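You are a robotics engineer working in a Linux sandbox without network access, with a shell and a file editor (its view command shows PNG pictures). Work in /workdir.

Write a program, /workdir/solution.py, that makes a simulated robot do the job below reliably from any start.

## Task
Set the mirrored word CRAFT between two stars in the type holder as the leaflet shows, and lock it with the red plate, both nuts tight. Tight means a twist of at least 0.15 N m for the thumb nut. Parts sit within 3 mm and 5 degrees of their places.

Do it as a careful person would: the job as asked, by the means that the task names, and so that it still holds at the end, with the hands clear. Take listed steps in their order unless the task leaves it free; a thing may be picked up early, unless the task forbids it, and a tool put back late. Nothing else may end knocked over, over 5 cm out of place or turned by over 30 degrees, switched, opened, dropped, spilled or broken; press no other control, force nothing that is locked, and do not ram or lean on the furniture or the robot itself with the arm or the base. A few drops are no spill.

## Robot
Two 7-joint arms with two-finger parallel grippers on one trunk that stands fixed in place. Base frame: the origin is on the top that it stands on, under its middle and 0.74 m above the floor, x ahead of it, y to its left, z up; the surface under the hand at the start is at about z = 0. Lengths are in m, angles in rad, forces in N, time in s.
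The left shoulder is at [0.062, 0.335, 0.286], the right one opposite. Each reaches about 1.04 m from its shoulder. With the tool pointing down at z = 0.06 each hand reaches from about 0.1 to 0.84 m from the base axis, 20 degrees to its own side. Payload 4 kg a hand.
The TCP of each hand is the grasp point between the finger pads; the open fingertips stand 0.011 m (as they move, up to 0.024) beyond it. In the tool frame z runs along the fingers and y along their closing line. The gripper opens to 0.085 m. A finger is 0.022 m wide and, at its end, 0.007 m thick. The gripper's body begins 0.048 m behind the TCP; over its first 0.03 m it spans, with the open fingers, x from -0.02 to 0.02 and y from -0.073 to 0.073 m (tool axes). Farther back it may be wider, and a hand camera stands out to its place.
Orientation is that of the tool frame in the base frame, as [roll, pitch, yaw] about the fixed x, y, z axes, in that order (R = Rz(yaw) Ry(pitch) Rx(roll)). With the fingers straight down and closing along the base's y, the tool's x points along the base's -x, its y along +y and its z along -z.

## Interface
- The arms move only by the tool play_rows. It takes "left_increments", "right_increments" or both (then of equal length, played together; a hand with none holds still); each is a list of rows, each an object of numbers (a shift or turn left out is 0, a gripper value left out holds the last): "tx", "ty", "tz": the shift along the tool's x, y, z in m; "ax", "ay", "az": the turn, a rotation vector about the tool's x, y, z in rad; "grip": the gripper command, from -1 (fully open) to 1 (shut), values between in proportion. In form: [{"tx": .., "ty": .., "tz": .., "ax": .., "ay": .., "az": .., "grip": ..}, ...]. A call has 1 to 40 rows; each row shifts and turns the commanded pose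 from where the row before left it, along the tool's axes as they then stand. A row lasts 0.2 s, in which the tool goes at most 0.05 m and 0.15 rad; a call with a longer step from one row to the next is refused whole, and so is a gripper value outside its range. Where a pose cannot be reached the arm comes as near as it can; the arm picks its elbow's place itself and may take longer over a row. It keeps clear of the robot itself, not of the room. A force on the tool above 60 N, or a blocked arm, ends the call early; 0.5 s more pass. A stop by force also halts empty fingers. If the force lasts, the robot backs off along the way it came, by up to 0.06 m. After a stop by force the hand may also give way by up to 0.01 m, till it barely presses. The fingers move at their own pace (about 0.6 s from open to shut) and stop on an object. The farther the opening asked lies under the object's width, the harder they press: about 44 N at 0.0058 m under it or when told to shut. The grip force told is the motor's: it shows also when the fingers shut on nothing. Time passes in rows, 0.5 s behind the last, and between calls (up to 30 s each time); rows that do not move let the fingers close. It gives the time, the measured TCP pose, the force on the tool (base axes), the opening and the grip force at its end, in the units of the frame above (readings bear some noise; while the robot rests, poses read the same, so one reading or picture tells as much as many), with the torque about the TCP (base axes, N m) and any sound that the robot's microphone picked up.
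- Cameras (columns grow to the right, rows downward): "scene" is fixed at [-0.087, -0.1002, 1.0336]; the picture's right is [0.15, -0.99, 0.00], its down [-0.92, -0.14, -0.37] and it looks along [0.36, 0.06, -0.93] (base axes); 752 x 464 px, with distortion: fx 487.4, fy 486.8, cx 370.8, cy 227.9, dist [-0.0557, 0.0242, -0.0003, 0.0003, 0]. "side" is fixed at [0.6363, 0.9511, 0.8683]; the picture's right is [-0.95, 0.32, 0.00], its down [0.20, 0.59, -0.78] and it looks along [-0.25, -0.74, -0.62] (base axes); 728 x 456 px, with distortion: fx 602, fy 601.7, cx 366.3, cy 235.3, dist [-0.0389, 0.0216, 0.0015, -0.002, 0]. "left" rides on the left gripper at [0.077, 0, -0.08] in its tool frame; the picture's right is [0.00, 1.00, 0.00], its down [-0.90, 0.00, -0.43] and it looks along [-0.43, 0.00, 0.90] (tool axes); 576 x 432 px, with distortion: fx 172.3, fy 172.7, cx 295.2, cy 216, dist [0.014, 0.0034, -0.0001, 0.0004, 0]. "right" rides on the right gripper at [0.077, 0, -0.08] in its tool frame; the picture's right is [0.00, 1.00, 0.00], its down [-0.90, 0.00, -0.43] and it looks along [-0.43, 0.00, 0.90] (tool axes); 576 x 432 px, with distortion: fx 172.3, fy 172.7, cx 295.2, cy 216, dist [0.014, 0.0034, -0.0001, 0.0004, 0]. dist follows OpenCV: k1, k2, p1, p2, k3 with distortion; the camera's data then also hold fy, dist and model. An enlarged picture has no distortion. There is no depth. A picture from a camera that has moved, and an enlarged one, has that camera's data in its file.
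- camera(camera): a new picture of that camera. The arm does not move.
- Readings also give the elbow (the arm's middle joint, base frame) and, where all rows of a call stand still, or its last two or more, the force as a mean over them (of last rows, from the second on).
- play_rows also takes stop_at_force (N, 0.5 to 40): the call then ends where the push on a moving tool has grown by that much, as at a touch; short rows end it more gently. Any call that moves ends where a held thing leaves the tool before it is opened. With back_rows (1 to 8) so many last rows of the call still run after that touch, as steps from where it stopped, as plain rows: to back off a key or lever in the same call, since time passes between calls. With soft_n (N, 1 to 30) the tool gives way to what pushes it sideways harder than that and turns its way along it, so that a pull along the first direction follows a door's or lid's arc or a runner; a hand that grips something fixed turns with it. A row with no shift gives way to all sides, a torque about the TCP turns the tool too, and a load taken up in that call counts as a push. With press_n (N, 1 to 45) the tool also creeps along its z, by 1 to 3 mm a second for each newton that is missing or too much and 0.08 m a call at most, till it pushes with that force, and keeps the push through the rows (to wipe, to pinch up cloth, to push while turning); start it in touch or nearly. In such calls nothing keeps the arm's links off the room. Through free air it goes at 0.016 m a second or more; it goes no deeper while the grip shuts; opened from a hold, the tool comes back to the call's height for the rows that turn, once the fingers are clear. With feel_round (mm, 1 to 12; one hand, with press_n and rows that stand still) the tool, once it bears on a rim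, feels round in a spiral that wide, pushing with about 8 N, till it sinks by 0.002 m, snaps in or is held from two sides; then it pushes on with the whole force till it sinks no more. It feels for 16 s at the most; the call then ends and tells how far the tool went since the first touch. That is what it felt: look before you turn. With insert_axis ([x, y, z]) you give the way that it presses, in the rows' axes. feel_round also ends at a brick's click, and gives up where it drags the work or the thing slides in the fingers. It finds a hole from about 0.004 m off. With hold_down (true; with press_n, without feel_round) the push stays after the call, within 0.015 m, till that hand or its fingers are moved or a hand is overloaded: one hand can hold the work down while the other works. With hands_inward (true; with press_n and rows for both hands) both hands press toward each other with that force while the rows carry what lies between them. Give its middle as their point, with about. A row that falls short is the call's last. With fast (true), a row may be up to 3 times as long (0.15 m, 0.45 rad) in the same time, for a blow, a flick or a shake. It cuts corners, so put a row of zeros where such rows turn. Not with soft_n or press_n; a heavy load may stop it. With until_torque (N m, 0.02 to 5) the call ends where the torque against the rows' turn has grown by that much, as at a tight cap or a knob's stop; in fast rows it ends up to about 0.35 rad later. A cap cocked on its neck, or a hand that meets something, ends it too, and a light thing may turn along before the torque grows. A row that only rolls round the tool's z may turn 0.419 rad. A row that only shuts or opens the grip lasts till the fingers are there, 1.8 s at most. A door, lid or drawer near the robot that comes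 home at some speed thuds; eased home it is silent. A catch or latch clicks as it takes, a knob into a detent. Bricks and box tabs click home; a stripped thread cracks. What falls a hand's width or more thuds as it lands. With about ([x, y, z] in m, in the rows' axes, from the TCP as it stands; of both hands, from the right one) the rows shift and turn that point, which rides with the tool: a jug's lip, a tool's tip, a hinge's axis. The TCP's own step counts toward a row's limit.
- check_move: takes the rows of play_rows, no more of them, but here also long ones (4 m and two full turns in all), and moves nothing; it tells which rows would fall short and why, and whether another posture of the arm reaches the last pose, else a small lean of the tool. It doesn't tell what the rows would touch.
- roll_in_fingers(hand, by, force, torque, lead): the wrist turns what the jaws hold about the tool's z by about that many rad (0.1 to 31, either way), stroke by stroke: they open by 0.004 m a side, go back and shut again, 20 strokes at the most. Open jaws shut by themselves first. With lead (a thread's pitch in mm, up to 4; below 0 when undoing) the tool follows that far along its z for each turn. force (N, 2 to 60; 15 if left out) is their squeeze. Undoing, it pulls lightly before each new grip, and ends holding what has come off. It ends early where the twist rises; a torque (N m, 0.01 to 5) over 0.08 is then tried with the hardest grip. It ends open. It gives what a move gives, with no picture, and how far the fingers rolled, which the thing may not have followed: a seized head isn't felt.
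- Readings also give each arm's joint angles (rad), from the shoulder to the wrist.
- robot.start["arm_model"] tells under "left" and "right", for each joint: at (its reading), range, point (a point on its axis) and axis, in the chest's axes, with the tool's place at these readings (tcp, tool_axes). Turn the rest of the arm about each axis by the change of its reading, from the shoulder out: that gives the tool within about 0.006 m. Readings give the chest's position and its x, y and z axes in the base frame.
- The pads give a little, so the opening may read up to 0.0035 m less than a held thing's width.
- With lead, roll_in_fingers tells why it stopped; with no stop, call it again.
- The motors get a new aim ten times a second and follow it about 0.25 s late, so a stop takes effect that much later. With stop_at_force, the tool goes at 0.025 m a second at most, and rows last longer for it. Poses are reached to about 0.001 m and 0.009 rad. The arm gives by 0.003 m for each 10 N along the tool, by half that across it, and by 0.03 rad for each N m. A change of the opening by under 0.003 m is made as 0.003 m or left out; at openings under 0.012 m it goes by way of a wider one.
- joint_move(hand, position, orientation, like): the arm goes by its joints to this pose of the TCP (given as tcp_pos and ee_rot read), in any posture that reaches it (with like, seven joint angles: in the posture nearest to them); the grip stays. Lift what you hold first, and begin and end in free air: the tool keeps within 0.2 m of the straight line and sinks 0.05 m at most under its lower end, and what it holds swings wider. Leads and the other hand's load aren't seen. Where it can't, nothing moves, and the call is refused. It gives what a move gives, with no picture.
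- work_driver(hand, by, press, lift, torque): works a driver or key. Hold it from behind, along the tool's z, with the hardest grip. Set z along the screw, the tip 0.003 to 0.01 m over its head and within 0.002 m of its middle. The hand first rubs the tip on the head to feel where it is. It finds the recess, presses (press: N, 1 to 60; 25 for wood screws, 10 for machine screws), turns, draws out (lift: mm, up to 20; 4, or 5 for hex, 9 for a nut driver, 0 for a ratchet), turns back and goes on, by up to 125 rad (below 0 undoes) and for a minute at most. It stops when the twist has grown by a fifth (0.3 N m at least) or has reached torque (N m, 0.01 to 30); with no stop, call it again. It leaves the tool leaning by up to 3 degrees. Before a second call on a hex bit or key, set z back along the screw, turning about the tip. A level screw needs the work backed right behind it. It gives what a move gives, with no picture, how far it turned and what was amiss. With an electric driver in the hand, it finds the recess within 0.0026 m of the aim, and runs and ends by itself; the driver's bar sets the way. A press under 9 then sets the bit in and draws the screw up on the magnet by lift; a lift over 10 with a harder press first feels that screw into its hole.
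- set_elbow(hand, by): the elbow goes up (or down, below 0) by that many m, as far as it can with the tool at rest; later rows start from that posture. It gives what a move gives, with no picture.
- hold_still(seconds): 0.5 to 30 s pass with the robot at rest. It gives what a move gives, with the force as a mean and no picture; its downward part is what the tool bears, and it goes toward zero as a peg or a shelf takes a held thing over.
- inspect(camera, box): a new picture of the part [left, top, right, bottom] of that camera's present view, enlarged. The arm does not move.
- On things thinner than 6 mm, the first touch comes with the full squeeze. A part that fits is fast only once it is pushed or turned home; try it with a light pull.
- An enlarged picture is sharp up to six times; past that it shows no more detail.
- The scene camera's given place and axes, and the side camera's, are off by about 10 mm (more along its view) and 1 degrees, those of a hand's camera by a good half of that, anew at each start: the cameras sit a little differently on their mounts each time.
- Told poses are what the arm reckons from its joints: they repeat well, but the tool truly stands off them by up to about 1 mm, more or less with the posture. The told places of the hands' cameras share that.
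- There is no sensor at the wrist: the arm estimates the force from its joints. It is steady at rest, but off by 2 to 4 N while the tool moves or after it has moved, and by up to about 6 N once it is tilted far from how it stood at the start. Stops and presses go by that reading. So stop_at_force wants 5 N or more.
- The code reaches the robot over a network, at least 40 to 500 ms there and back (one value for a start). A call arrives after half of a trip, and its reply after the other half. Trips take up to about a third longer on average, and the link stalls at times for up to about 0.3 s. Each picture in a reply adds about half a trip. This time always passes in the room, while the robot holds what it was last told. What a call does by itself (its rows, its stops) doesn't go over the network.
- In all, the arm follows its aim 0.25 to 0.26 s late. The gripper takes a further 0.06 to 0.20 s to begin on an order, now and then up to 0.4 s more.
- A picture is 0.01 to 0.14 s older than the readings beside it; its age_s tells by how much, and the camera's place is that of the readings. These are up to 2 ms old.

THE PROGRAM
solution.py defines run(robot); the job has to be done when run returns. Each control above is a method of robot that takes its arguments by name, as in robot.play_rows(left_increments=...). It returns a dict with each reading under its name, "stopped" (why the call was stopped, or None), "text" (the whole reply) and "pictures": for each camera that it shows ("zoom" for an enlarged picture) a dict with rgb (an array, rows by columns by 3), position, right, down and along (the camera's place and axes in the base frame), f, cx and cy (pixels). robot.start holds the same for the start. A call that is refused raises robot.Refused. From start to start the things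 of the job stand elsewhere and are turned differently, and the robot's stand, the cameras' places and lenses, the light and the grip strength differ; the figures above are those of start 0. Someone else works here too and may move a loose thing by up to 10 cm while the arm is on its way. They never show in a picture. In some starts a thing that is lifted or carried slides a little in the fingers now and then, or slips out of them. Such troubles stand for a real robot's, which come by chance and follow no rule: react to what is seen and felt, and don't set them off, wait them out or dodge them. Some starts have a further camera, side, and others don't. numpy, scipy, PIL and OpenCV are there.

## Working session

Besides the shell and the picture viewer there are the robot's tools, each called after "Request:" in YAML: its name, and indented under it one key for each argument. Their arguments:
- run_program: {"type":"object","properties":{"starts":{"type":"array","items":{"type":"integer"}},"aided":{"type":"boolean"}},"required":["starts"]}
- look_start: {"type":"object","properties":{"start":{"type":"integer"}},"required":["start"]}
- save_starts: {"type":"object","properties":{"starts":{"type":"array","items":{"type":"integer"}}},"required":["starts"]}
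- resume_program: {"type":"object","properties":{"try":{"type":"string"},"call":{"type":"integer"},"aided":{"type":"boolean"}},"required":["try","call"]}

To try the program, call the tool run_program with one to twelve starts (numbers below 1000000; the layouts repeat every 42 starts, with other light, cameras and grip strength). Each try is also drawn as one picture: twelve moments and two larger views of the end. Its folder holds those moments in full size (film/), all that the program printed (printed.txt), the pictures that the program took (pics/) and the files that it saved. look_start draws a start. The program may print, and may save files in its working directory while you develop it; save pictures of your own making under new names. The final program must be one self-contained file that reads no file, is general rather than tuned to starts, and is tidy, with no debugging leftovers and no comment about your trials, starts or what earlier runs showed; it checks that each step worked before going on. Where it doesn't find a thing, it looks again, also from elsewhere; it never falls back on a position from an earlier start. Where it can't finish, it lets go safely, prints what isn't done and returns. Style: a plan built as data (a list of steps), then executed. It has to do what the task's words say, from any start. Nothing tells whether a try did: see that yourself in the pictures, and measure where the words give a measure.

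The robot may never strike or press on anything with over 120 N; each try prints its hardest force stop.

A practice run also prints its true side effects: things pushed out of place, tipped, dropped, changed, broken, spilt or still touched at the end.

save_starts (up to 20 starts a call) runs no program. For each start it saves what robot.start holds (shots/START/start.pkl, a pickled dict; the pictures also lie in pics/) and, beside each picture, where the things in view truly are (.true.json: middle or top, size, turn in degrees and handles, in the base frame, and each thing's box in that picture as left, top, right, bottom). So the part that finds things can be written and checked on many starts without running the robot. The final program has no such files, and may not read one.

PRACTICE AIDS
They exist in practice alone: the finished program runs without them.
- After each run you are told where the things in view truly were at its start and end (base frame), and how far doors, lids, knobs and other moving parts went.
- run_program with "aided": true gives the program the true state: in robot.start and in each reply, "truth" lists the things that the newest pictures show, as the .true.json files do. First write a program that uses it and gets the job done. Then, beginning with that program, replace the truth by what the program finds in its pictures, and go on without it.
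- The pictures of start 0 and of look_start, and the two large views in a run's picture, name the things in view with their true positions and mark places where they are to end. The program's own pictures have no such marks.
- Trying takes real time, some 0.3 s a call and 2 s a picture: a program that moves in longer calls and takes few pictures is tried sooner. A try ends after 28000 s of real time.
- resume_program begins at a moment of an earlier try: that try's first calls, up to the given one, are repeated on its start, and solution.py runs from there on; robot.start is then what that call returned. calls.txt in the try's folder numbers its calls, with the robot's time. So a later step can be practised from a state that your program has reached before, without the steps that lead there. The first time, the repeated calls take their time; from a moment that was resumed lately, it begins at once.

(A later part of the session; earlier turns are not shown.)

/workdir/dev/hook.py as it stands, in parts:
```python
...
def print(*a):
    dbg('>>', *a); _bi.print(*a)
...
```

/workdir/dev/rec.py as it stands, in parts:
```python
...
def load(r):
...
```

```bash
cd /workdir; sed -n 341,661p dev/p4_job.py
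```

```text
        solids = solids_of(thing for thing in cell.things if thing is not holder and thing.seat is None)
        for length, angle in product((0.015, 0.025, 0.035, 0.042), np.arange(24) * np.pi / 12):
            pose = shift(length * np.cos(angle), length * np.sin(angle)) @ holder.pose
            outline = np.vstack([solid.at(pose).surface(0.01) for solid in HOLDER.solids])
            if stud_reach(cell, pose) < UPRIGHT_REACH and min(s.distance(outline).min() for s in solids) > 0.01:
                return pose
    return None


def nut_seat(end, height):
    return shift(end * STUD_X * MM, 0, height * MM)


def turning_tool(cell, end, height, yaw):
    """The tool's pose round a nut whose underside is at that height (mm) on its stud."""
    return cell.one(HOLDER).pose @ nut_seat(end, height) @ grip_at(NUT_WIDTH, 3.5, yaw, 0, True).pose


def turning_options(cell, end):
    """(cost, arm, yaw, swing) for each range in which a wrist can swing to and fro over the stud."""
    yaws, balls = np.arange(24) * np.pi / 12, hand_balls(0.04)
    for arm in cell.arms:
        obstacles = cell.obstacles(arm, cell.seated() + cell.all(HOLDER), other_parked=True)
        tools = [turning_tool(cell, end, PLATE_TOP, yaw) for yaw in yaws]
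        strains = np.array([arm.strain([tool, raised(tool, HOVER)], obstacles, balls) for tool in tools])
        for start, steps in product(range(len(yaws)), (10, 8, 6, 4)):
            spin = arm.posture(tools[start - steps // 2])[3]
            cost = strains[start - np.arange(steps + 1)].max() + 0.2 * abs(spin) - 0.15 * steps
            if cost < np.inf:
                yield cost + 0.6 * (arm is not cell.active), arm, yaws[start], yaws[steps]


# ---------------------------------------------------------------- the steps

def block_seat(index):
    """Where a block belongs: the row starts at the holder's free end."""
    widths = [BLOCK_WIDTH[glyph] for glyph in WORD[::-1]]
    play = (SLOT_ROOM - sum(widths)) / 2 if index == len(WORD) - 1 else 0
    return shift((sum(widths[:index]) + widths[index] / 2 + play - SLOT_ROOM / 2) * MM, 0, SLOT_FLOOR * MM)


def locate_leaflet(cell):
    """The leaflet and the wall behind it are what the arms have to keep clear of."""
    for arm in cell.arms:
        arm.straight(raised(arm.pose, SURVEY_HEIGHT - arm.pose[2, 3]), 0.03)
        arm.untwist()
    for bearing in (None, 0.2, -0.1, -0.4):
        for arm in cell.arms if bearing else ():
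            arm.travel(arm.pose_at([0.4, bearing * arm.outward, SURVEY_HEIGHT, 0, 0.3, 0]))
        score, pose = max(map(cell.find_leaflet, cell.all_views()), key=first)
        if score > 0.42:
            return cell.note(LEAFLET, pose)
    raise Setback("the leaflet cannot be found")


def locate_parts(cell):
    """Look round, first from over the place of work, till all the parts are known."""
    let_go(cell)
    for model in cell.missing():
        if model in cell.lost and model.tint:
            cell.seek(model)
    arm, poses = cell.views_round(cell.active.pose, 0.22) if cell.active else (None, [])
    viewpoints = chain(((arm, pose) for pose in poses[-1:]), cell.viewpoints(cell.arms))
    cell.fresh = cell.survey(lambda: not cell.missing(), viewpoints)
    if not cell.fresh:
        cell.things = [thing for thing in cell.things if thing.model not in SMALL or thing.seat is not None
                       or len(cell.all(thing.model)) <= NEEDED[thing.model]]        # one too many may be misread
        cell.lost.update({model: shift(0.4) for model in cell.missing() if model not in cell.lost})
        raise Setback("not to be seen: " + ", ".join(model.name for model in cell.missing()))


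def stand_up(cell):
    """Take up a thing that has fallen over or onto something, and stand it on a clear spot."""
    fallen = [thing for thing in cell.things if thing.fallen]
    cost, thing, arm, grip = min((best_rescue(cell, thing) for thing in fallen), key=first)
    if cost == np.inf:
        neighbours = [other for other in cell.things if other.model in set(SMALL) & set(NEEDED) and not other.fallen
                      and (other.seat is None or not plate_on(cell)) and distance(other.pose, thing.solids()) < 0.05]
        if neighbours and best_rescue(cell, thing, neighbours)[0] < np.inf:
            return cell.shift_away(min(neighbours, key=lambda other: apart(other.pose, thing.pose)))
        cell.lose(thing)
        raise Setback(f"the fingers cannot get at the fallen {thing.model.name}")
    cell.use(arm)
    arm.grip(grip.width + FINGER_ROOM)
    arm.travel(hovering(thing.pose @ grip.pose))
    take(cell, arm, thing, grip)
    put_aside(cell, arm)


def draw_holder_near(cell):
    """Slide the holder over the table, held by its flanks."""
    holder, place = cell.one(HOLDER), handier_place(cell)
    grips = [grip_at(HOLDER_WIDTH, 6, yaw, 0, True, along) for yaw in (0, np.pi) for along in (0, -40, 40, -80, 80)]
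    cost, arm, grip = min(((sum(picking_strain(cell, arm, holder, pose, grip, cell.seated()) for pose in (holder.pose, place))
                            + grip.cost, arm, grip) for arm in cell.arms for grip in grips), key=first)
    if cost == np.inf:
        raise Setback("there is no way to take hold of the holder")
    slide = place @ inverse(holder.pose)
    cell.use(arm)
    arm.grip(grip.width + FINGER_ROOM)
    view_holder(cell, arm, holder.pose @ grip.pose)
    descend(arm, cell.one(HOLDER).pose @ grip.pose, "holder")
    arm.grip(0)
    start = arm.pose
    arm.straight(slide @ arm.aim, 0.003, stop_at_force=3 * TOUCH)
    cell.note(HOLDER, shift(*(arm.pose - start)[:2, 3]) @ cell.one(HOLDER).pose)
    release(arm)
    view_holder(cell, arm, arm.pose)


def set_block(cell, index):
    model, seat = BLOCKS[WORD[::-1][index]], block_seat(index)
    arm, _ = fetch(cell, model, [seat])
    half = BLOCK_WIDTH[model.name] / 2 * MM
    for offset in RETRIES:
        view_holder(cell, arm, cell.one(HOLDER).pose @ seat @ inverse(arm.hold))
        cell.measure_load(arm)
        row_end = max([-SLOT_ROOM / 2 * MM] + [thing.seat[0, 3] + thing.model.solids[0].half[0] for thing in cell.seated()])
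        play = min(0.002, (SLOT_ROOM / 2 * MM - row_end) / 2 - half)
        entry = shift(row_end + play + half - seat[0, 3], 0, 0.0005) @ seat
        left = lower_onto(cell, arm, offset @ entry, (HOLDER_TOP - SLOT_FLOOR + 2) * MM)
        if left < 0.004:
            break
        arm.straight(raised(arm.pose, 0.03))
    else:
        raise Setback(f"block {model.name} does not go into the slot")
    if index < len(WORD) - 1:
        slide = cell.one(HOLDER).pose[:3, 0] * (seat[0, 3] - entry[0, 3] - 0.0003)
        arm.straight(shift(*slide) @ raised(arm.aim, max(arm.pose[2, 3] - arm.aim[2, 3], 0)), 0.001, stop_at_force=TOUCH)
    block = leave_seated(cell, arm, seat)
    view_holder(cell, arm, arm.pose)
    if not sits_well(block, seat):
        cell.lose(block)
        raise Setback(f"block {model.name} does not sit in its place")


def lay_plate(cell):
    seats = [shift(z=HOLDER_TOP * MM) @ turn(z=yaw) for yaw in (0, np.pi)]
    arm, seat = fetch(cell, PLATE, seats)
    for offset in RETRIES:
        view_holder(cell, arm, cell.one(HOLDER).pose @ seat @ inverse(arm.hold))
        cell.measure_load(arm)
        if lower_onto(cell, arm, offset @ seat, (STUD_TOP - HOLDER_TOP + 4) * MM) < 0.003:
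            break
        arm.straight(raised(arm.pose, 0.03))
    else:
        raise Setback("the plate does not go down over the studs")
    leave_seated(cell, arm, seat)
    view_holder(cell, arm, arm.pose)


def start_nut(cell, end):
    """Set a nut on its stud.  It has to stop on the thread, which it slides over if it is upside down."""
    seats = [nut_seat(end, THREAD_TOP - 4) @ turn(z=yaw) for yaw in np.arange(12) * np.pi / 6]
    arm, seat = fetch(cell, NUT, seats)
    for offset in RETRIES:
        view_holder(cell, arm, cell.one(HOLDER).pose @ seat @ inverse(arm.hold))
        cell.measure_load(arm)
        left = lower_onto(cell, arm, offset @ seat, (STUD_TOP - THREAD_TOP + 6.5) * MM)
        if left < 0.0065:
            break
        arm.straight(raised(arm.pose, 0.03))
    else:
        raise Setback("the nut does not go onto the stud")
    if left < 0.002:
        arm.hold = NUT.turned_over(arm.hold)
        raise Setback("the nut is upside down")
    leave_seated(cell, arm, nut_seat(end, THREAD_TOP))


def tighten_nut(cell, end):
    """Run the nut down with a light grip till it resists, then turn it with the full squeeze till the fingers slip."""
    nut = nut_on(cell, end)
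    _, arm, yaw, swing = min(turning_options(cell, end), key=first, default=[None] * 4)
    if arm is None:
        raise Setback("there is no room to turn the nut")

    def tool(yaw, drop=0.0):
        return turning_tool(cell, end, nut.seat[2, 3] / MM - drop, yaw)

    def swing_wrist(start, stop, drop=0.0):
        shares = np.linspace(0, 1, int(abs(stop - start) / 0.35) + 2)
        if arm.play([tool(start + (stop - start) * share, drop * share) for share in shares]):
            raise Setback("the wrist is hindered from turning the nut")
        nut.seat = raised(nut.seat, -drop * MM)

    cell.use(arm)
    arm.grip(ROUND_NUT)
    view_holder(cell, arm, tool(yaw))
    if nut.seat[2, 3] >= THREAD_TOP * MM and not nut.in_sight:
        cell.lose(nut)
        raise Setback("the nut is not on its stud")
    descend(arm, tool(yaw), "nut")
    while (way_down := nut.seat[2, 3] / MM - PLATE_TOP) > 0.2:
        arm.grip((NUT_WIDTH - 1.8) * MM)
        if arm.opening < (NUT_WIDTH - 1.3) * MM:
            raise Setback("the nut is not between the fingers")
        swing_wrist(yaw, yaw - swing, min(PITCH * swing / (2 * np.pi), way_down))
        arm.grip(ROUND_NUT)
        swing_wrist(yaw - swing, yaw)
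    for _ in range(int(25 / swing)):
        reply = arm.call("roll_in_fingers", hand=arm.side, by=swing - 0.2, torque=TIGHT, lead=PITCH)
        swing_wrist(yaw - step_between(tool(yaw), arm.pose)[5], yaw)
        if "torque asked" in (reply["stopped"] or ""):
            break
    else:
        raise Setback("the nut does not get tight")
    arm.grip(0)
    arm.straight(tool(yaw - 1))
    arm.grip(ROUND_NUT)
    arm.straight(raised(arm.aim, 0.02))
    arm.grip(0.012)
    arm.straight(raised(arm.aim, -0.016), 0.002, stop_at_force=6)
    underside = arm.pose[2, 3] - fingertip(arm.opening) - NUT_TOP * MM
    arm.straight(raised(arm.aim, 0.04))
    if underside > (PLATE_TOP + 2) * MM:
        nut.seat[2, 3] = underside
        raise Setback("the nut is stuck above the plate")
    nut.tight = True


def let_go(cell):
    """Get the fingers up and empty; a load is set down on a clear spot."""
    for arm in cell.arms:
        if not arm.load and arm.opening < 0.06 and arm.pose[2, 3] < 0.08:
            arm.grip(arm.opening + FINGER_ROOM)
        if arm.pose[2, 3] < 0.08:
            arm.straight(hovering(arm.pose, 0.085 - arm.pose[2, 3]))
        if arm.load:
            put_aside(cell, arm)


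def stand_clear(cell):
    let_go(cell)
    for arm in sorted(cell.arms, key=lambda arm: arm is not cell.active):
        cell.park(arm)


def leaflet_known(cell):
    return cell.one(LEAFLET)


def parts_known(cell):
    return cell.fresh and not cell.missing()


def all_upright(cell):
    return not any(thing.fallen for thing in cell.things)


def holder_handy(cell):
    return handier_place(cell) is None


def block_set(cell, index):
    return sum(thing.model.name in BLOCKS for thing in cell.seated()) > index


def plate_on(cell):
    return any(thing.model is PLATE for thing in cell.seated())


def nut_on(cell, end):
    return next((thing for thing in cell.seated() if thing.model is NUT and end * thing.seat[0, 3] > 0), None)


def nut_tight(cell, end):
    return nut_on(cell, end) and nut_on(cell, end).tight


def hands_clear(cell):
    return all(not arm.load and cell.is_parked(arm) for arm in cell.arms)


@dataclass(frozen=True)
class Step:
    title: str
    action: Callable
    holds: Callable         # whether what the step is for is, or still is, the case
    arguments: tuple = ()


PLAN = [
    Step("find the leaflet", locate_leaflet, leaflet_known),
    Step("find the parts", locate_parts, parts_known),
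    Step("stand up what has fallen", stand_up, all_upright),
    Step("draw the holder within reach", draw_holder_near, holder_handy),
    *(Step(f"set block {index + 1}, {glyph}", set_block, block_set, (index,)) for index, glyph in enumerate(WORD[::-1])),
    Step("lay the plate on", lay_plate, plate_on),
    Step("put a nut on the stud at the free end", start_nut, nut_on, (-1,)),
    Step("tighten the nut at the free end", tighten_nut, nut_tight, (-1,)),
    Step("put a nut on the stud at the handle", start_nut, nut_on, (1,)),
    Step("tighten the nut at the handle", tighten_nut, nut_tight, (1,)),
    Step("take the hands away", stand_clear, hands_clear),
]


def undone(cell):
    return [step for step in PLAN if not step.holds(cell, *step.arguments)]


def carry_out(cell, step):
    """Try a step; tells whether it ran without a setback."""
    try:
        step.action(cell, *step.arguments)
    except Setback as setback:
        print(f"Setback in '{step.title}': {setback}")
        cell.fresh = False
        return False
    print(f"Done: {step.title}")
    return True


def run(robot):
    """Always do the first step of the plan that does not hold, so that what comes undone is done again."""
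    cell, tries = Cell(robot), Counter()
    while (steps := undone(cell)) and tries[steps[0]] < ATTEMPTS:
        tries[steps[0]] += 0.25 if carry_out(cell, steps[0]) else 1
    if steps:
        any(carry_out(cell, PLAN[-1]) for _ in range(3))
        print("Not done:", "; ".join(step.title for step in undone(cell)))
```

```bash
cd /workdir; cat dev/hook.py; ls runs | tail -15; grep -n -i "roll_in" runs/042_start1028/calls.txt | head
```

```text
# ---- development hooks (not part of the final program)
import pickle as _pk, time as _tm, traceback as _tb, builtins as _bi
np.set_printoptions(precision=2, suppress=True, linewidth=200)
_LOG, _TXT = [], []
_ST = dict(t=0.0, pic=0, call=0)
def dbg(*a):
    _TXT.append('[%3d %3d %5.1f] ' % (_ST['call'], _ST['pic'], _ST['t']) + ' '.join(str(x) for x in a))
def print(*a):
    dbg('>>', *a); _bi.print(*a)
def _p(p): return '(%.1f %.1f %.1f|%.1f)' % (*(p[:3, 3] * 1000), np.degrees(heading(p)))
def _s(a, b): return '[%.2f %.2f %.2f|%.1f %.1f %.1f]' % tuple(step_between(a, b) * 1000)
class _Rec:
    def __init__(s, r): s.r = r; s.start = r.start; s.Refused = r.Refused
    def __getattr__(s, n):
        def f(**k):
            try: rep = getattr(s.r, n)(**k)
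            except s.r.Refused as e:
                _LOG.append((n, k, e.args)); dbg('REFUSED', n, e); raise
            _ST['call'] += 1; _ST['t'] = rep.get('time', _ST['t']); _ST['pic'] += bool(rep.get('pictures'))
            if rep.get('truth'): _ST['truth'] = rep['truth'] if isinstance(rep['truth'], list) else rep['truth'].get('things')
            c = dict(rep); c['pictures'] = {a: {x: y for x, y in b.items() if x != 'rgb'} for a, b in (rep.get('pictures') or {}).items()}
            _LOG.append((n, k, c))
            if n == 'check_move':
                if 'every row' not in rep['text']: dbg('check', rep['text'][:300].replace('\n', ' '))
            elif rep.get('stopped'): dbg('STOP', rep['stopped'])
            for line in rep['text'].splitlines():
                if 'sound' in line or 'heard' in line: dbg('SOUND', line)
                if 'leant' in line or 'hardest press' in line: print('LEAN', line)
            if n == 'roll_in_fingers': dbg('ROLL', {a: b for a, b in k.items()}, rep.get('fingers rolled'), rep.get('strokes'))
            return rep
        return f
def _wrap(o, n, after):
    f = getattr(o, n) if not isinstance(o, dict) else o[n]
    def g(*a, **k):
        t = _tm.time(); r = f(*a, **k); m = after(r, *a, **k)
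        if m: dbg(n, m, '(%.1fs)' % (_tm.time() - t) if _tm.time() - t > 3 else '')
        return r
    o.__setitem__(n, g) if isinstance(o, dict) else setattr(o, n, g)
_G = globals()
import zlib as _zl
_FITS = []
_vi = View.__init__
def _vi2(s, *a): _vi(s, *a); s.idx = _ST['pic']
View.__init__ = _vi2
_fit0 = fit
def fit(views, edges, pose, spread, span=0.002):
    r = _fit0(views, edges, pose, spread, span)
    _FITS.append((_ST['call'], [(v.idx, v.pose, _zl.compress(v.clear.astype(np.uint8).tobytes())) for v in views], edges.astype(np.float32), pose, spread, span, r[0], r[1]))
    return r
_wrap(_G, 'search', lambda r, v, m, guess, *a, **k: None if _ST.get('quiet') else '%s %.2f %s' % (m.name, r[0], _p(r[1])))
_wrap(_G, 'fit', lambda r, v, e, p, *a, **k: None if _ST.get('quiet') else 'sup %.2f n %s %s d%s' % (r[1], [(len(m.found), len(m.sought)) for m in r[2]], _p(r[0]), _s(p, r[0])))
_wrap(_G, 'spots', lambda r, v, m, *a: '%s %d' % (m.name, len(r)))
_wrap(_G, 'choose', lambda r, *a: '%s %s %s final %s q %s goal %s' % (r[0].model.name, _p(r[0].pose), r[1].side, r[2].final, r[1].posture(r[0].pose @ r[2].pose), _p(r[3])))
_wrap(_G, 'lower_onto', lambda r, c, a, s, m: 'left %.2f load in holder %s F %s' % (r * 1000, _s(c.one(HOLDER).pose @ s, a.load.pose), a.reading('wrist_force')))
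_wrap(Cell, 'find_leaflet', lambda r, *a: '%.2f %s' % (r[0], _p(r[1])))
_rec0 = Cell.recognise
def _rec1(*a, **k):
    _ST['quiet'] = True
    n = len(_FITS)
    try: return _rec0(*a, **k)
    finally:
        _ST['quiet'] = False; dbg('  supports', sorted((round(float(f[-1]), 2) for f in _FITS[n:]), reverse=True))
Cell.recognise = _rec1
_wrap(Cell, 'recognise', lambda r, *a, **k: '%s %s' % (r.model.name, _p(r.pose)))
_wrap(Cell, 'calibrate', lambda r, c, a: '%s %s' % (a.side, _s(np.eye(4), a.correction)))
_wrap(Cell, 'measure_holder', lambda r, c, a: '%s %s seats %s' % (r, r and _p(c.one(HOLDER).pose), ' '.join(t.model.name + _p(t.seat) for t in c.seated())))
_wrap(Cell, 'measure_load', lambda r, c, a: 'hold %s w %.1f' % (_s(DOWN, a.hold), a.opening * 1000))
_wrap(Arm, 'travel', lambda r, a, g: '%s %s err %s j %s' % (a.side, _p(g @ DOWN), _s(g, a.pose), np.array(a.reading('joint angles'))))
_wrap(Arm, 'straight', lambda r, a, g, *x, **k: '%s %s err %s F %s' % (r, _p(g @ DOWN), _s(g, a.pose), a.reading('wrist_force')))
_wrap(Arm, 'lift_elbow', lambda r, a: '%s %s room %s' % (a.side, a.elbows().round(3).tolist(), a.elbow_room()))
_wrap(Arm, 'grip', lambda r, a, w: '%.1f -> %.1f' % (w * 1000, a.opening * 1000))
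_wrap(Cell, 'scan', lambda r, c, a: 'KNOWN ' + ' '.join(t.model.name + _p(t.pose) for t in c.things))
_MODELS = {m.name: m for m in (*BLOCKS.values(), SPOT, HOLDER, PLATE, REST, NUT, LEAFLET)}
def _save(cell, k):
    things = [{**t.__dict__, 'model': t.model.name} for t in cell.things]
    arms = [{a: b for a, b in arm.__dict__.items() if a not in ('cell', 'column', 'load')} for arm in cell.arms]
    rest = {a: b for a, b in cell.__dict__.items() if a not in ('robot', 'arms', 'things', 'active', 'readings')}
    rest['lost'] = {a.name: b for a, b in cell.lost.items()}
    _pk.dump((things, arms, rest, cell.active and cell.active.side, cell.robot.start, {a: b for a, b in cell.readings.items() if a != 'pictures'}), open('state%d.pkl' % k, 'wb'))
    dbg('STEP', k, 'at call', _ST['call'])
def _load(cell, file):
    things, arms, rest, active, start, readings = _pk.load(open(file, 'rb'))
    cell.things = [Thing(**{**t, 'model': _MODELS[t['model']]}) for t in things]
    for arm, d in zip(cell.arms, arms): arm.__dict__.update(d)
    cell.__dict__.update(rest); cell.readings.update(readings); cell.lost = {_MODELS[a]: b for a, b in cell.lost.items()}
    cell.active = next((a for a in cell.arms if a.side == active), None)
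def _step(k, f):
    def g(cell, *a):
        if k not in _ST and not _ST.get('nosave'): _ST[k] = 1; _save(cell, k)
        return f(cell, *a)
    return g
PLAN = [replace(s, action=_step(k, s.action)) for k, s in enumerate(PLAN)]
_ci = Cell.__init__
def _ci2(cell, robot):
    _ci(cell, robot); _ST['cell'] = cell
    if _ST.get('resume'): _load(cell, _ST.pop('resume'))
Cell.__init__ = _ci2
_co = carry_out
def carry_out(cell, step):
    ok = _co(cell, step)
    if not ok and not any(a.load for a in cell.arms): _ST['sb'] = _ST.get('sb', 99) + 1; _save(cell, _ST['sb'])
    return ok
_SIL = []
_fs = fit_silhouette
def fit_silhouette(views, model, place, explained, solids):
    t = _tm.time(); r = _fs(views, model, place, explained, solids)
    _SIL.append((_ST['call'], [(v.idx, v.pose, _zl.compress(v.clear.astype(np.uint8).tobytes())) for v in views], model.name, place, [s.__dict__ for s in explained], [s.__dict__ for s in solids], r, _ST.get('truth')))
    c = carry(r[0], model.middle()[:3, 3]) * 1000
    dbg('SIL', model.name, len(views), 'views merit %.2f' % r[1], 'centre', c, 'tilt %.0f' % np.degrees(tilt(r[0])), 'up', r[0][2, :3], '(%.1fs)' % (_tm.time() - t))
    T = sorted(_ST.get('truth', []), key=lambda t: np.linalg.norm(np.array(t['centre']) * 1000 - c))
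    if T: dbg('   truth', T[0]['name'], np.array(T[0]['centre']) * 1000, 'tilt', T[0].get('tilt'), 'yaw', T[0].get('yaw'))
    return r
_wrap(_G, 'patches', lambda r, v, m, *a: '%s %s' % (m.name, ' '.join(_p(p) for p in r)))
_tk = take
def take(cell, arm, thing, grip):
    if thing.fallen or thing.model is PLATE: dbg('TAKE', thing.model.name, arm.side, 'w %.0f' % (grip.width * 1000), 'q', arm.posture(thing.pose @ grip.pose), 'cost %.1f strain %.1f residual %.0f' % (grip.cost, picking_strain(cell, arm, thing, thing.pose, grip), np.degrees(tilt(next(rightings(thing.model, grip), DOWN)))))
    return _tk(cell, arm, thing, grip)
_run = run
def run(robot):
    t = _tm.time(); rec = _Rec(robot)
    if _ST.get('resume'): rec.start = _pk.load(open(_ST['resume'], 'rb'))[4]
    try: _run(rec)
    except Exception: print(_tb.format_exc())
    finally:
        _bi.print('real time %.0f, sim %.0f, calls %d, pictures %d' % (_tm.time() - t, _ST['t'], _ST['call'], _ST['pic']))
        open('dbg.txt', 'w').write('\n'.join(_TXT) + '\n'); _pk.dump((rec.start, _LOG), open('log.pkl', 'wb')); _pk.dump(_FITS, open('fits.pkl', 'wb')); _pk.dump(_SIL, open('sil.pkl', 'wb'))
040_start32
040_start33
041_start26
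042_start1011
042_start1028
042_start1035
042_start1037
042_start1042
042_start1043
042_start1044
042_start1045
042_start1046
042_start1047
042_start1048
042_start1049
439:439 586.1 s roll_in_fingers
441:441 600.9 s roll_in_fingers
564:564 833.1 s roll_in_fingers
566:566 847.6 s roll_in_fingers
```

```bash
cd /workdir; python3 - <<'E'
import pickle
st,log=pickle.load(open('runs/042_start1028/log.pkl','rb'))
idx=[i for i,(n,k,c) in enumerate(log) if n=='roll_in_fingers']
for i in idx[:2]:
    print('-----',i,log[i][1]); print(log[i][2]['text'])
i=idx[1]
for j in range(i+1,i+6):
    print('-----',j,log[j][0],str(log[j][1])[:200]); print(log[j][2]['text'][:1200])
E
grep -h "ROLL\|STOP" runs/042_start10{28,35,37,43}/dbg.txt | grep -v "push" | head -60
```

```text
----- 438 {'hand': 'right', 'by': np.float64(2.4179938779914942), 'torque': 0.16, 'lead': 1.0}
time: 586.1
left_tcp_pos: [0.2853, 0.6112, 0.1999]
left_ee_rot: [-3.14, 0.0, 0.901]
left_wrist_force: [1.5, 0.2, -0.3]
left_mean force: [1.54, 0.21, -0.31]
left_wrist_torque: [0.02, 0.57, -0.16]
left_grip_width: 0.0344
left_finger_force: 0.1
left_joint angles: [-0.208, 0.323, 0.887, 1.963, -0.297, 0.99, 0.333]
left_elbow: [0.193, 0.3661, 0.683]
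right_tcp_pos: [0.2836, 0.2477, 0.0528]
right_ee_rot: [3.14, 0.001, -0.036]
right_wrist_force: [-0.2, 0.9, 2.0]
right_mean force: [-0.54, 1.37, 1.43]
right_wrist_torque: [-0.07, -0.03, 0.01]
right_grip_width: 0.0372
right_finger_force: 0.1
right_joint angles: [1.129, 0.986, -0.155, 1.119, 0.15, 1.049, -1.326]
right_elbow: [0.215, -0.016, 0.5192]
chest position: [0.0001, -0.0001, 0.2857]
chest axes: [[1.0, 0.0, 0.0], [0.0, 1.0, 0.0], [0.0, 0.0, 1.0]]
fingers rolled: 2.409
strokes: 2
----- 440 {'hand': 'right', 'by': np.float64(2.4179938779914942), 'torque': 0.16, 'lead': 1.0}
time: 600.9
left_tcp_pos: [0.2853, 0.6112, 0.1999]
left_ee_rot: [-3.14, 0.0, 0.901]
left_wrist_force: [1.5, 0.2, -0.3]
left_mean force: [1.5, 0.2, -0.33]
left_wrist_torque: [0.02, 0.56, -0.16]
left_grip_width: 0.0344
left_finger_force: 0.1
left_joint angles: [-0.208, 0.323, 0.887, 1.963, -0.297, 0.99, 0.333]
left_elbow: [0.193, 0.3661, 0.683]
right_tcp_pos: [0.2841, 0.2478, 0.053]
right_ee_rot: [3.14, 0.004, 2.222]
right_wrist_force: [-0.9, -0.8, 1.4]
right_mean force: [-0.87, -0.77, 1.39]
right_wrist_torque: [0.13, -0.28, -0.07]
right_grip_width: 0.0372
right_finger_force: 0.1
right_joint angles: [0.791, 1.253, -1.145, 1.098, 1.089, 1.363, 0.454]
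right_elbow: [0.3471, -0.054, 0.4219]
chest position: [0.0001, -0.0001, 0.2857]
chest axes: [[1.0, 0.0, 0.0], [0.0, 1.0, 0.0], [0.0, 0.0, 1.0]]
fingers rolled: 0.035
strokes: 2
stopped: the twist at the wrist rose to the torque asked for
----- 441 play_rows {'right_increments': [{'tx': -0.0008431122010301717, 'ty': 0.00034955081936444143, 'tz': -0.00048136810499131016, 'ax': 0.0015926446126873404, 'ay': 0.0040000018833119865, 'az': -2.414701407726186e-07
time: 601.9
left_tcp_pos: [0.2853, 0.6112, 0.1999]
left_ee_rot: [-3.14, 0.0, 0.901]
left_wrist_force: [1.6, 0.2, -0.3]
left_wrist_torque: [0.02, 0.56, -0.15]
left_grip_width: 0.0344
left_finger_force: 0.0
left_joint angles: [-0.208, 0.323, 0.887, 1.963, -0.297, 0.99, 0.333]
left_elbow: [0.193, 0.3661, 0.683]
right_tcp_pos: [0.2846, 0.2468, 0.053]
right_ee_rot: [3.14, 0.002, 2.379]
right_wrist_force: [-0.2, -0.5, 1.0]
right_wrist_torque: [0.22, -0.07, -0.03]
right_grip_width: 0.0372
right_finger_force: 0.0
right_joint angles: [0.784, 1.258, -1.157, 1.105, 1.101, 1.367, 0.604]
right_elbow: [0.349, -0.0552, 0.421]
right joints allow a turn about the tool's z of: [4.712, -2.443]
chest position: [0.0001, -0.0001, 0.2857]
chest axes: [[1.0, 0.0, 0.0], [0.0, 1.0, 0.0], [0.0, 0.0, 1.0]]
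----- 442 play_rows {'right_increments': [{'grip': 1.0}]}
time: 603.2
left_tcp_pos: [0.2853, 0.6112, 0.1999]
left_ee_rot: [-3.14, 0.0, 0.901]
left_wrist_force: [1.5, 0.2, -0.3]
left_mean force: [1.53, 0.23, -0.32]
left_wrist_torque: [0.01, 0.56, -0.15]
left_grip_width: 0.0344
left_finger_force: 0.1
left_joint angles: [-0.208, 0.323, 0.887, 1.963, -0.297, 0.99, 0.333]
left_elbow: [0.193, 0.3661, 0.683]
right_tcp_pos: [0.2851, 0.247, 0.0534]
right_ee_rot: [3.14, 0.002, 2.375]
right_wrist_force: [-0.7, -0.1, 1.4]
right_mean force: [-0.53, -0.23, 1.02]
right_wrist_torque: [0.05, -0.11, -0.11]
right_grip_width: 0.0244
right_finger_force: 28.5
right_joint angles: [0.784, 1.258, -1.157, 1.103, 1.1, 1.368, 0.604]
right_elbow: [0.349, -0.0552, 0.421]
right joints allow a turn about the tool's z of: [4.712, -2.443]
chest position: [0.0001, -0.0001, 0.2857]
chest axes: [[1.0, 0.0, 0.0], [0.0, 1.0, 0.0], [0.0, 0.0, 1.0]]
----- 443 play_rows {'right_increments': [{'tx': 1.5227198913635165e-05, 'ty': 1.5407416400881058e-05, 'tz': -1.2752970926906138e-05, 'ax': 0.00012529164908601825, 'ay': 5.2835770487622974e-05, 'az': 0.09992102762180023}
time: 605.8
left_tcp_pos: [0.2853, 0.6112, 0.1998]
left_ee_rot: [-3.14, 0.0, 0.901]
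left_wrist_force: [1.5, 0.2, -0.4]
left_wrist_torque: [0.02, 0.55, -0.16]
left_grip_width: 0.0344
left_finger_force: 0.0
left_joint angles: [-0.208, 0.323, 0.887, 1.963, -0.297, 0.99, 0.333]
left_elbow: [0.193, 0.3661, 0.683]
right_tcp_pos: [0.2845, 0.2474, 0.0532]
right_ee_rot: [-3.138, 0.003, 1.386]
right_wrist_force: [-4.7, 0.1, 0.8]
right_wrist_torque: [-0.24, -0.41, 0.3]
right_grip_width: 0.0249
right_finger_force: 29.5
right_joint angles: [0.81, 1.21, -1.035, 1.096, 0.981, 1.307, -0.337]
right_elbow: [0.336, -0.052, 0.4401]
right joints allow a turn about the tool's z of: [3.665, -3.491]
chest position: [0.0001, -0.0001, 0.2857]
chest axes: [[1.0, 0.0, 0.0], [0.0, 1.0, 0.0], [0.0, 0.0, 1.0]]
----- 444 play_rows {'right_increments': [{'grip': 0.22352941176470587}]}
time: 606.9
left_tcp_pos: [0.2853, 0.6112, 0.1999]
left_ee_rot: [-3.14, 0.0, 0.901]
left_wrist_force: [1.5, 0.2, -0.3]
left_mean force: [1.5, 0.2, -0.35]
left_wrist_torque: [0.02, 0.55, -0.15]
left_grip_width: 0.0344
left_finger_force: 0.0
left_joint angles: [-0.208, 0.323, 0.887, 1.963, -0.297, 0.99, 0.333]
left_elbow: [0.193, 0.3661, 0.683]
right_tcp_pos: [0.2853, 0.2473, 0.0536]
right_ee_rot: [-3.138, 0.001, 1.379]
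right_wrist_force: [-2.2, 0.3, 0.9]
right_mean force: [-2.88, 0.24, 0.14]
right_wrist_torque: [-0.27, -0.35, -0.01]
right_grip_width: 0.0328
right_finger_force: 0.0
right_joint angles: [0.808, 1.208, -1.033, 1.096, 0.981, 1.306, -0.344]
right_elbow: [0.336, -0.0531, 0.4412]
right joints allow a turn about the tool's z of: [3.665, -3.491]
chest position: [0.0001, -0.0001, 0.2857]
chest axes: [[1.0, 0.0, 0.0], [0.0, 1.0, 0.0], [0.0, 0.0, 1.0]]
----- 445 play_rows {'right_increments': [{'tx': -9.316531091485558e-06, 'ty': -1.830544564812575e-05, 'tz': -0.009999978905623139, 'ax': 1.3608476034748885e-20, 'ay': 1.034343876274769e-19, 'az': 1.2663468160966039e-17}
time: 607.9
left_tcp_pos: [0.2853, 0.6112, 0.1999]
left_ee_rot: [-3.14, 0.0, 0.901]
left_wrist_force: [1.5, 0.2, -0.3]
left_wrist_torque: [0.02, 0.56, -0.15]
left_grip_width: 0.0344
left_finger_force: 0.0
left_joint angles: [-0.208, 0.323, 0.887, 1.963, -0.297, 0.99, 0.333]
left_elbow: [0.193, 0.3661, 0.683]
right_tcp_pos: [0.2852, 0.2474, 0.0737]
right_ee_rot: [-3.14, 0.0, 1.379]
right_wrist_force: [-1.3, -0.5, 2.2]
right_wrist_torque: [0.13, -0.14, -0.16]
right_grip_width: 0.0328
right_finger_force: 0.1
right_joint angles: [0.81, 1.178, -1.042, 1.084, 0.958, 1.335, -0.332]
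right_elbow: [0.3331, -0.056, 0.4521]
right joints allow a turn about the tool's z of: [3.665, -3.491]
chest position: [0.0001, -0.0001, 0.2857]
chest axes: [[1.0, 0.0, 0.0], [0.0, 1.0, 0.0], [0.0, 0.0, 1.0]]
[439 112 586.1] ROLL {'hand': 'right', 'by': np.float64(2.4179938779914942), 'torque': 0.16, 'lead': 1.0} 2.409 2
[441 112 600.9] STOP the twist at the wrist rose to the torque asked for
[441 112 600.9] ROLL {'hand': 'right', 'by': np.float64(2.4179938779914942), 'torque': 0.16, 'lead': 1.0} 0.035 2
[448 112 612.0] STOP stopped in row 9 (right hand): the force on the tool changed by as much as was asked; the commanded pose now lies on the row's line, as far along as the tool got
[494 118 698.6] STOP stopped in row 9 (right hand): the force on the tool changed by as much as was asked; the commanded pose now lies on the row's line, as far along as the tool got
[495 118 700.2] STOP stopped in row 3 (right hand): the force on the tool changed by as much as was asked; the commanded pose now lies on the row's line, as far along as the tool got
[564 121 833.1] ROLL {'hand': 'right', 'by': np.float64(2.4179938779914942), 'torque': 0.16, 'lead': 1.0} 2.409 2
[566 121 847.6] STOP the twist at the wrist rose to the torque asked for
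[566 121 847.6] ROLL {'hand': 'right', 'by': np.float64(2.4179938779914942), 'torque': 0.16, 'lead': 1.0} 0.035 2
[573 121 858.4] STOP stopped in row 8 (right hand): the force on the tool changed by as much as was asked; the commanded pose now lies on the row's line, as far along as the tool got
[438 110 748.0] STOP the twist at the wrist rose to the torque asked for
[438 110 748.0] ROLL {'hand': 'left', 'by': np.float64(2.4179938779914942), 'torque': 0.16, 'lead': 1.0} 1.518 3
[445 110 760.7] STOP stopped in row 8 (left hand): the force on the tool changed by as much as was asked; the commanded pose now lies on the row's line, as far along as the tool got
[469 116 794.6] STOP stopped in row 8 (left hand): the force on the tool changed by as much as was asked; the commanded pose now lies on the row's line, as far along as the tool got
[553 119 958.8] ROLL {'hand': 'left', 'by': np.float64(2.4179938779914942), 'torque': 0.16, 'lead': 1.0} 2.409 2
[555 119 973.7] STOP the twist at the wrist rose to the torque asked for
[555 119 973.7] ROLL {'hand': 'left', 'by': np.float64(2.4179938779914942), 'torque': 0.16, 'lead': 1.0} 0.14 2
[562 119 986.0] STOP stopped in row 9 (left hand): the force on the tool changed by as much as was asked; the commanded pose now lies on the row's line, as far along as the tool got
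[ 79  33 114.7] STOP stopped in row 6 (right hand): the held thing left the tool; the commanded pose is now the measured one
[150  51 191.7] STOP stopped in row 19 (left hand): the held thing left the tool; the commanded pose is now the measured one
[251  78 297.6] STOP stopped in row 15 (right hand): the held thing left the tool; the commanded pose is now the measured one
[291  87 361.4] STOP stopped in row 10 (right hand): the held thing left the tool; the commanded pose is now the measured one
[492 146 578.2] STOP stopped in row 8 (left hand): the force on the tool changed by as much as was asked; the commanded pose now lies on the row's line, as far along as the tool got
[493 146 579.7] STOP stopped in row 5 (left hand): the force on the tool changed by as much as was asked; the commanded pose now lies on the row's line, as far along as the tool got
[562 149 714.7] STOP the twist at the wrist rose to the torque asked for
[562 149 714.7] ROLL {'hand': 'left', 'by': np.float64(2.4179938779914942), 'torque': 0.16, 'lead': 1.0} 1.85 3
[569 149 725.2] STOP stopped in row 8 (left hand): the force on the tool changed by as much as was asked; the commanded pose now lies on the row's line, as far along as the tool got
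[604 156 776.9] STOP stopped in row 9 (left hand): the force on the tool changed by as much as was asked; the commanded pose now lies on the row's line, as far along as the tool got
[605 156 778.3] STOP stopped in row 3 (left hand): the force on the tool changed by as much as was asked; the commanded pose now lies on the row's line, as far along as the tool got
[688 159 914.0] ROLL {'hand': 'left', 'by': np.float64(2.4179938779914942), 'torque': 0.16, 'lead': 1.0} 2.409 2
[690 159 928.6] STOP the twist at the wrist rose to the torque asked for
[690 159 928.6] ROLL {'hand': 'left', 'by': np.float64(2.4179938779914942), 'torque': 0.16, 'lead': 1.0} 0.035 2
[697 159 938.6] STOP stopped in row 8 (left hand): the force on the tool changed by as much as was asked; the commanded pose now lies on the row's line, as far along as the tool got
[350 117 496.9] STOP stopped in row 8 (left hand): the force on the tool changed by as much as was asked; the commanded pose now lies on the row's line, as far along as the tool got
[351 117 498.4] STOP stopped in row 3 (left hand): the force on the tool changed by as much as was asked; the commanded pose now lies on the row's line, as far along as the tool got
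[420 120 641.7] ROLL {'hand': 'left', 'by': np.float64(2.4179938779914942), 'torque': 0.16, 'lead': 1.0} 2.409 2
[422 120 656.1] STOP the twist at the wrist rose to the torque asked for
[422 120 656.1] ROLL {'hand': 'left', 'by': np.float64(2.4179938779914942), 'torque': 0.16, 'lead': 1.0} 0.035 2
[429 120 667.7] STOP stopped in row 8 (left hand): the force on the tool changed by as much as was asked; the commanded pose now lies on the row's line, as far along as the tool got
[449 126 697.0] STOP stopped in row 8 (left hand): the force on the tool changed by as much as was asked; the commanded pose now lies on the row's line, as far along as the tool got
[450 126 698.8] STOP stopped in row 3 (left hand): the force on the tool changed by as much as was asked; the commanded pose now lies on the row's line, as far along as the tool got
[533 129 858.5] ROLL {'hand': 'left', 'by': np.float64(2.4179938779914942), 'torque': 0.16, 'lead': 1.0} 2.409 2
[535 129 873.0] STOP the twist at the wrist rose to the torque asked for
[535 129 873.0] ROLL {'hand': 'left', 'by': np.float64(2.4179938779914942), 'torque': 0.16, 'lead': 1.0} 0.192 2
[542 129 885.2] STOP stopped in row 9 (left hand): the force on the tool changed by as much as was asked; the commanded pose now lies on the row's line, as far along as the tool got
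```

```bash
cd /workdir; python3 - <<'E'
import pickle,glob,numpy as np
for d in sorted(glob.glob('runs/04[012]_*')):
    try: st,log=pickle.load(open(d+'/log.pkl','rb'))
    except Exception as e: print(d,e); continue
    for i,(n,k,c) in enumerate(log):
        if n=='roll_in_fingers' and c.get('stopped') and 'asked' in c['stopped']:
            h=k['hand']
            seq=log[i+1:i+7]
            out=[]
            for (n2,k2,c2) in seq:
                if isinstance(c2,dict) and h+'_wrist_torque' in c2:
                    rows=k2.get(h+'_increments',[])
                    tag='g%.1f'%rows[0]['grip'] if rows and 'grip' in rows[0] else ('az%.1f'%sum(r.get('az',0) for r in rows) if rows else n2)
                    out.append('%s:%.2f'%(tag,c2[h+'_wrist_torque'][2]))
            ff=[c2[h+'_finger_force'] for n2,k2,c2 in seq if isinstance(c2,dict) and h+'_finger_force' in c2]
            print(d[5:],h[0],'rolled %.2f'%c['fingers rolled'],'%.2f'%c[h+'_wrist_torque'][2],' '.join(out),'F',max(ff))
E
```

```text
040_start2 l rolled 1.50 -0.01 az-0.5:-0.05 g1.0:-0.17 az1.0:-0.09 g0.2:-0.07 az0.0:-0.08 g0.7:-0.07 F 39.5
040_start2 l rolled 1.85 0.12 az-1.2:-0.01 g1.0:-0.06 az1.0:0.04 g0.2:0.03 az-0.0:-0.13 g0.7:-0.13 F 39.3
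040_start25 l rolled 2.20 -0.09 az-1.6:-0.18 g1.0:-0.23 az1.0:-0.06 g0.2:-0.04 az-0.0:-0.19 g0.7:-0.18 F 24.5
040_start25 l rolled 1.85 -0.14 az-1.4:0.01 g1.0:0.13 az1.0:-0.10 g0.2:-0.13 az-0.0:-0.07 g0.7:-0.06 F 25.2
040_start26 r rolled 1.85 0.02 az-1.4:0.02 g1.0:0.08 az1.0:0.19 g0.2:-0.16 az0.0:0.03 g0.7:0.03 F 40.6
040_start26 r rolled 1.85 -0.11 az-1.3:-0.06 g1.0:0.10 az1.0:0.27 g0.2:0.04 az0.0:-0.12 g0.7:-0.13 F 40.7
040_start28 l rolled 0.19 0.11 az-0.2:0.32 g1.0:0.35 az1.0:0.37 g0.2:0.19 az-0.0:0.11 g0.7:0.10 F 33.9
040_start28 r rolled 1.85 -0.07 az-1.1:-0.08 g1.0:0.04 az1.0:-0.36 g0.2:-0.28 az0.0:-0.25 g0.7:-0.24 F 34.8
040_start30 r rolled 1.85 0.07 az-1.5:0.04 g1.0:-0.03 az1.0:0.36 g0.2:0.15 az0.0:-0.26 g0.7:-0.17 F 39.0
040_start30 l rolled 1.85 0.31 az-1.3:-0.01 g1.0:0.03 az1.0:0.06 g0.2:-0.06 az-0.0:0.12 g0.7:0.13 F 39.0
040_start31 r rolled 1.83 -0.01 az-1.4:0.01 g1.0:-0.05 az1.0:0.40 g0.2:-0.02 az-0.0:-0.31 g0.7:-0.31 F 36.6
040_start31 l rolled 0.19 0.10 az-0.3:0.07 g1.0:-0.02 az1.0:0.12 g0.2:0.09 az0.0:-0.07 g0.7:-0.05 F 37.5
040_start32 l rolled 2.20 -0.01 az-1.7:0.00 g1.0:0.02 az1.0:-0.05 g0.2:0.07 az0.0:0.06 g0.7:0.06 F 21.0
040_start32 r rolled 0.38 0.00 az-0.5:0.11 g1.0:0.09 az1.0:0.10 g0.2:0.10 az-0.0:-0.07 g0.7:-0.07 F 20.8
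040_start33 r rolled 0.54 -0.02 az-0.1:0.01 g1.0:0.00 az1.0:-0.06 g0.2:-0.10 az0.0:-0.21 g0.7:-0.21 F 21.8
040_start33 l rolled 0.38 -0.03 az-0.5:-0.09 g1.0:-0.07 az1.0:-0.01 g0.2:-0.09 az-0.0:-0.16 g0.7:-0.16 F 22.1
041_start26 r rolled 1.85 0.01 az-1.4:-0.09 g1.0:-0.09 az0.8:0.50 az0.2:0.21 g0.2:-0.04 az0.0:-0.20 F 40.6
042_start1011 r rolled 1.96 -0.08 az-1.2:-0.04 g1.0:-0.06 az1.0:-0.14 g0.2:-0.05 az0.0:-0.09 g0.7:-0.09 F 42.6
042_start1011 l rolled 1.85 -0.08 az-0.9:-0.15 g1.0:-0.21 az1.0:0.31 g0.2:-0.10 az0.0:-0.27 g0.7:-0.26 F 41.7
042_start1028 r rolled 0.04 -0.07 az-0.2:-0.03 g1.0:-0.11 az1.0:0.30 g0.2:-0.01 az0.0:-0.16 g0.7:-0.17 F 29.5
042_start1028 r rolled 0.04 -0.07 az-0.2:-0.07 g1.0:-0.13 az1.0:0.18 g0.2:-0.06 az-0.0:-0.12 g0.7:-0.12 F 29.0
042_start1035 l rolled 1.52 -0.28 az-0.7:-0.25 g1.0:-0.26 az1.0:-0.08 g0.2:-0.27 az0.0:-0.29 g0.7:-0.28 F 40.9
042_start1035 l rolled 0.14 -0.13 az-0.3:-0.13 g1.0:0.09 az1.0:0.26 g0.2:0.04 az-0.0:-0.19 g0.7:-0.18 F 40.8
042_start1037 l rolled 1.85 -0.04 az-1.1:-0.15 g1.0:-0.13 az1.0:-0.10 g0.2:-0.06 az-0.0:0.04 g0.7:0.03 F 43.3
042_start1037 l rolled 0.04 -0.07 az-0.2:-0.18 g1.0:-0.33 az1.0:0.46 g0.2:0.07 az-0.0:-0.07 g0.7:-0.08 F 42.9
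042_start1042 r rolled 1.87 -0.14 az-1.2:-0.01 g1.0:0.11 az1.0:0.08 g0.2:-0.03 az0.0:-0.23 g0.7:-0.22 F 41.0
042_start1042 l rolled 1.85 0.22 az-1.2:0.12 g1.0:0.35 az1.0:0.48 g0.2:0.15 az-0.0:0.01 g0.7:0.01 F 41.0
042_start1043 l rolled 0.04 0.00 az-0.2:0.24 g1.0:0.28 az1.0:0.11 g0.2:0.03 az0.0:0.14 g0.7:0.15 F 44.8
042_start1043 l rolled 0.19 0.16 az-0.2:-0.01 g1.0:-0.03 az1.0:-0.09 g0.2:-0.04 az-0.0:0.20 g0.7:0.20 F 44.9
042_start1044 l rolled 2.20 0.18 az-1.4:0.12 g1.0:0.23 az1.0:0.24 g0.2:0.10 az-0.0:0.09 g0.7:0.16 F 29.0
042_start1044 l rolled 0.19 -0.12 az-0.2:0.04 g1.0:0.15 az1.0:0.37 g0.2:0.13 az-0.0:0.02 g0.7:0.02 F 29.4
042_start1045 l rolled 1.61 0.04 az-0.7:0.14 g1.0:0.35 az1.0:0.06 g0.2:-0.04 az0.0:0.08 g0.7:0.08 F 39.5
042_start1045 l rolled 1.87 0.18 az-1.4:0.16 g1.0:0.22 az1.0:0.09 g0.2:0.02 az-0.0:0.02 g0.7:0.04 F 38.8
042_start1046 l rolled 1.85 -0.03 az-1.3:0.11 g1.0:0.03 az1.0:-0.05 g0.2:-0.12 az0.0:-0.08 g0.7:-0.07 F 30.3
042_start1046 r rolled 0.19 0.04 az-0.2:0.02 g1.0:-0.09 az1.0:0.36 g0.2:0.10 az-0.0:-0.01 g0.7:-0.03 F 30.3
042_start1047 l rolled 0.19 0.12 az-0.3:0.05 g1.0:0.14 az1.0:0.19 g0.2:0.06 az0.0:-0.04 g0.7:0.11 F 39.0
042_start1047 l rolled 1.85 0.07 az-1.3:0.14 g1.0:0.31 az1.0:0.22 g0.2:0.03 az0.0:0.06 g0.7:0.05 F 39.2
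042_start1048 l rolled 0.17 0.08 az-0.3:0.02 g1.0:0.04 az1.0:0.06 g0.2:-0.05 az0.0:-0.03 g0.7:-0.09 F 40.8
042_start1048 l rolled 1.85 -0.04 az-1.2:0.09 g1.0:0.23 az1.0:0.23 g0.2:0.12 az0.0:-0.01 g0.7:0.04 F 40.9
042_start1049 l rolled 1.17 0.06 az-1.4:-0.11 g1.0:-0.17 az1.0:0.04 g0.2:0.10 az-0.0:0.01 g0.7:0.01 F 25.9
042_start1049 l rolled 1.85 0.00 az-1.4:0.00 g1.0:-0.09 az1.0:0.14 g0.2:0.03 az0.0:-0.09 g0.7:-0.09 F 26.0
```

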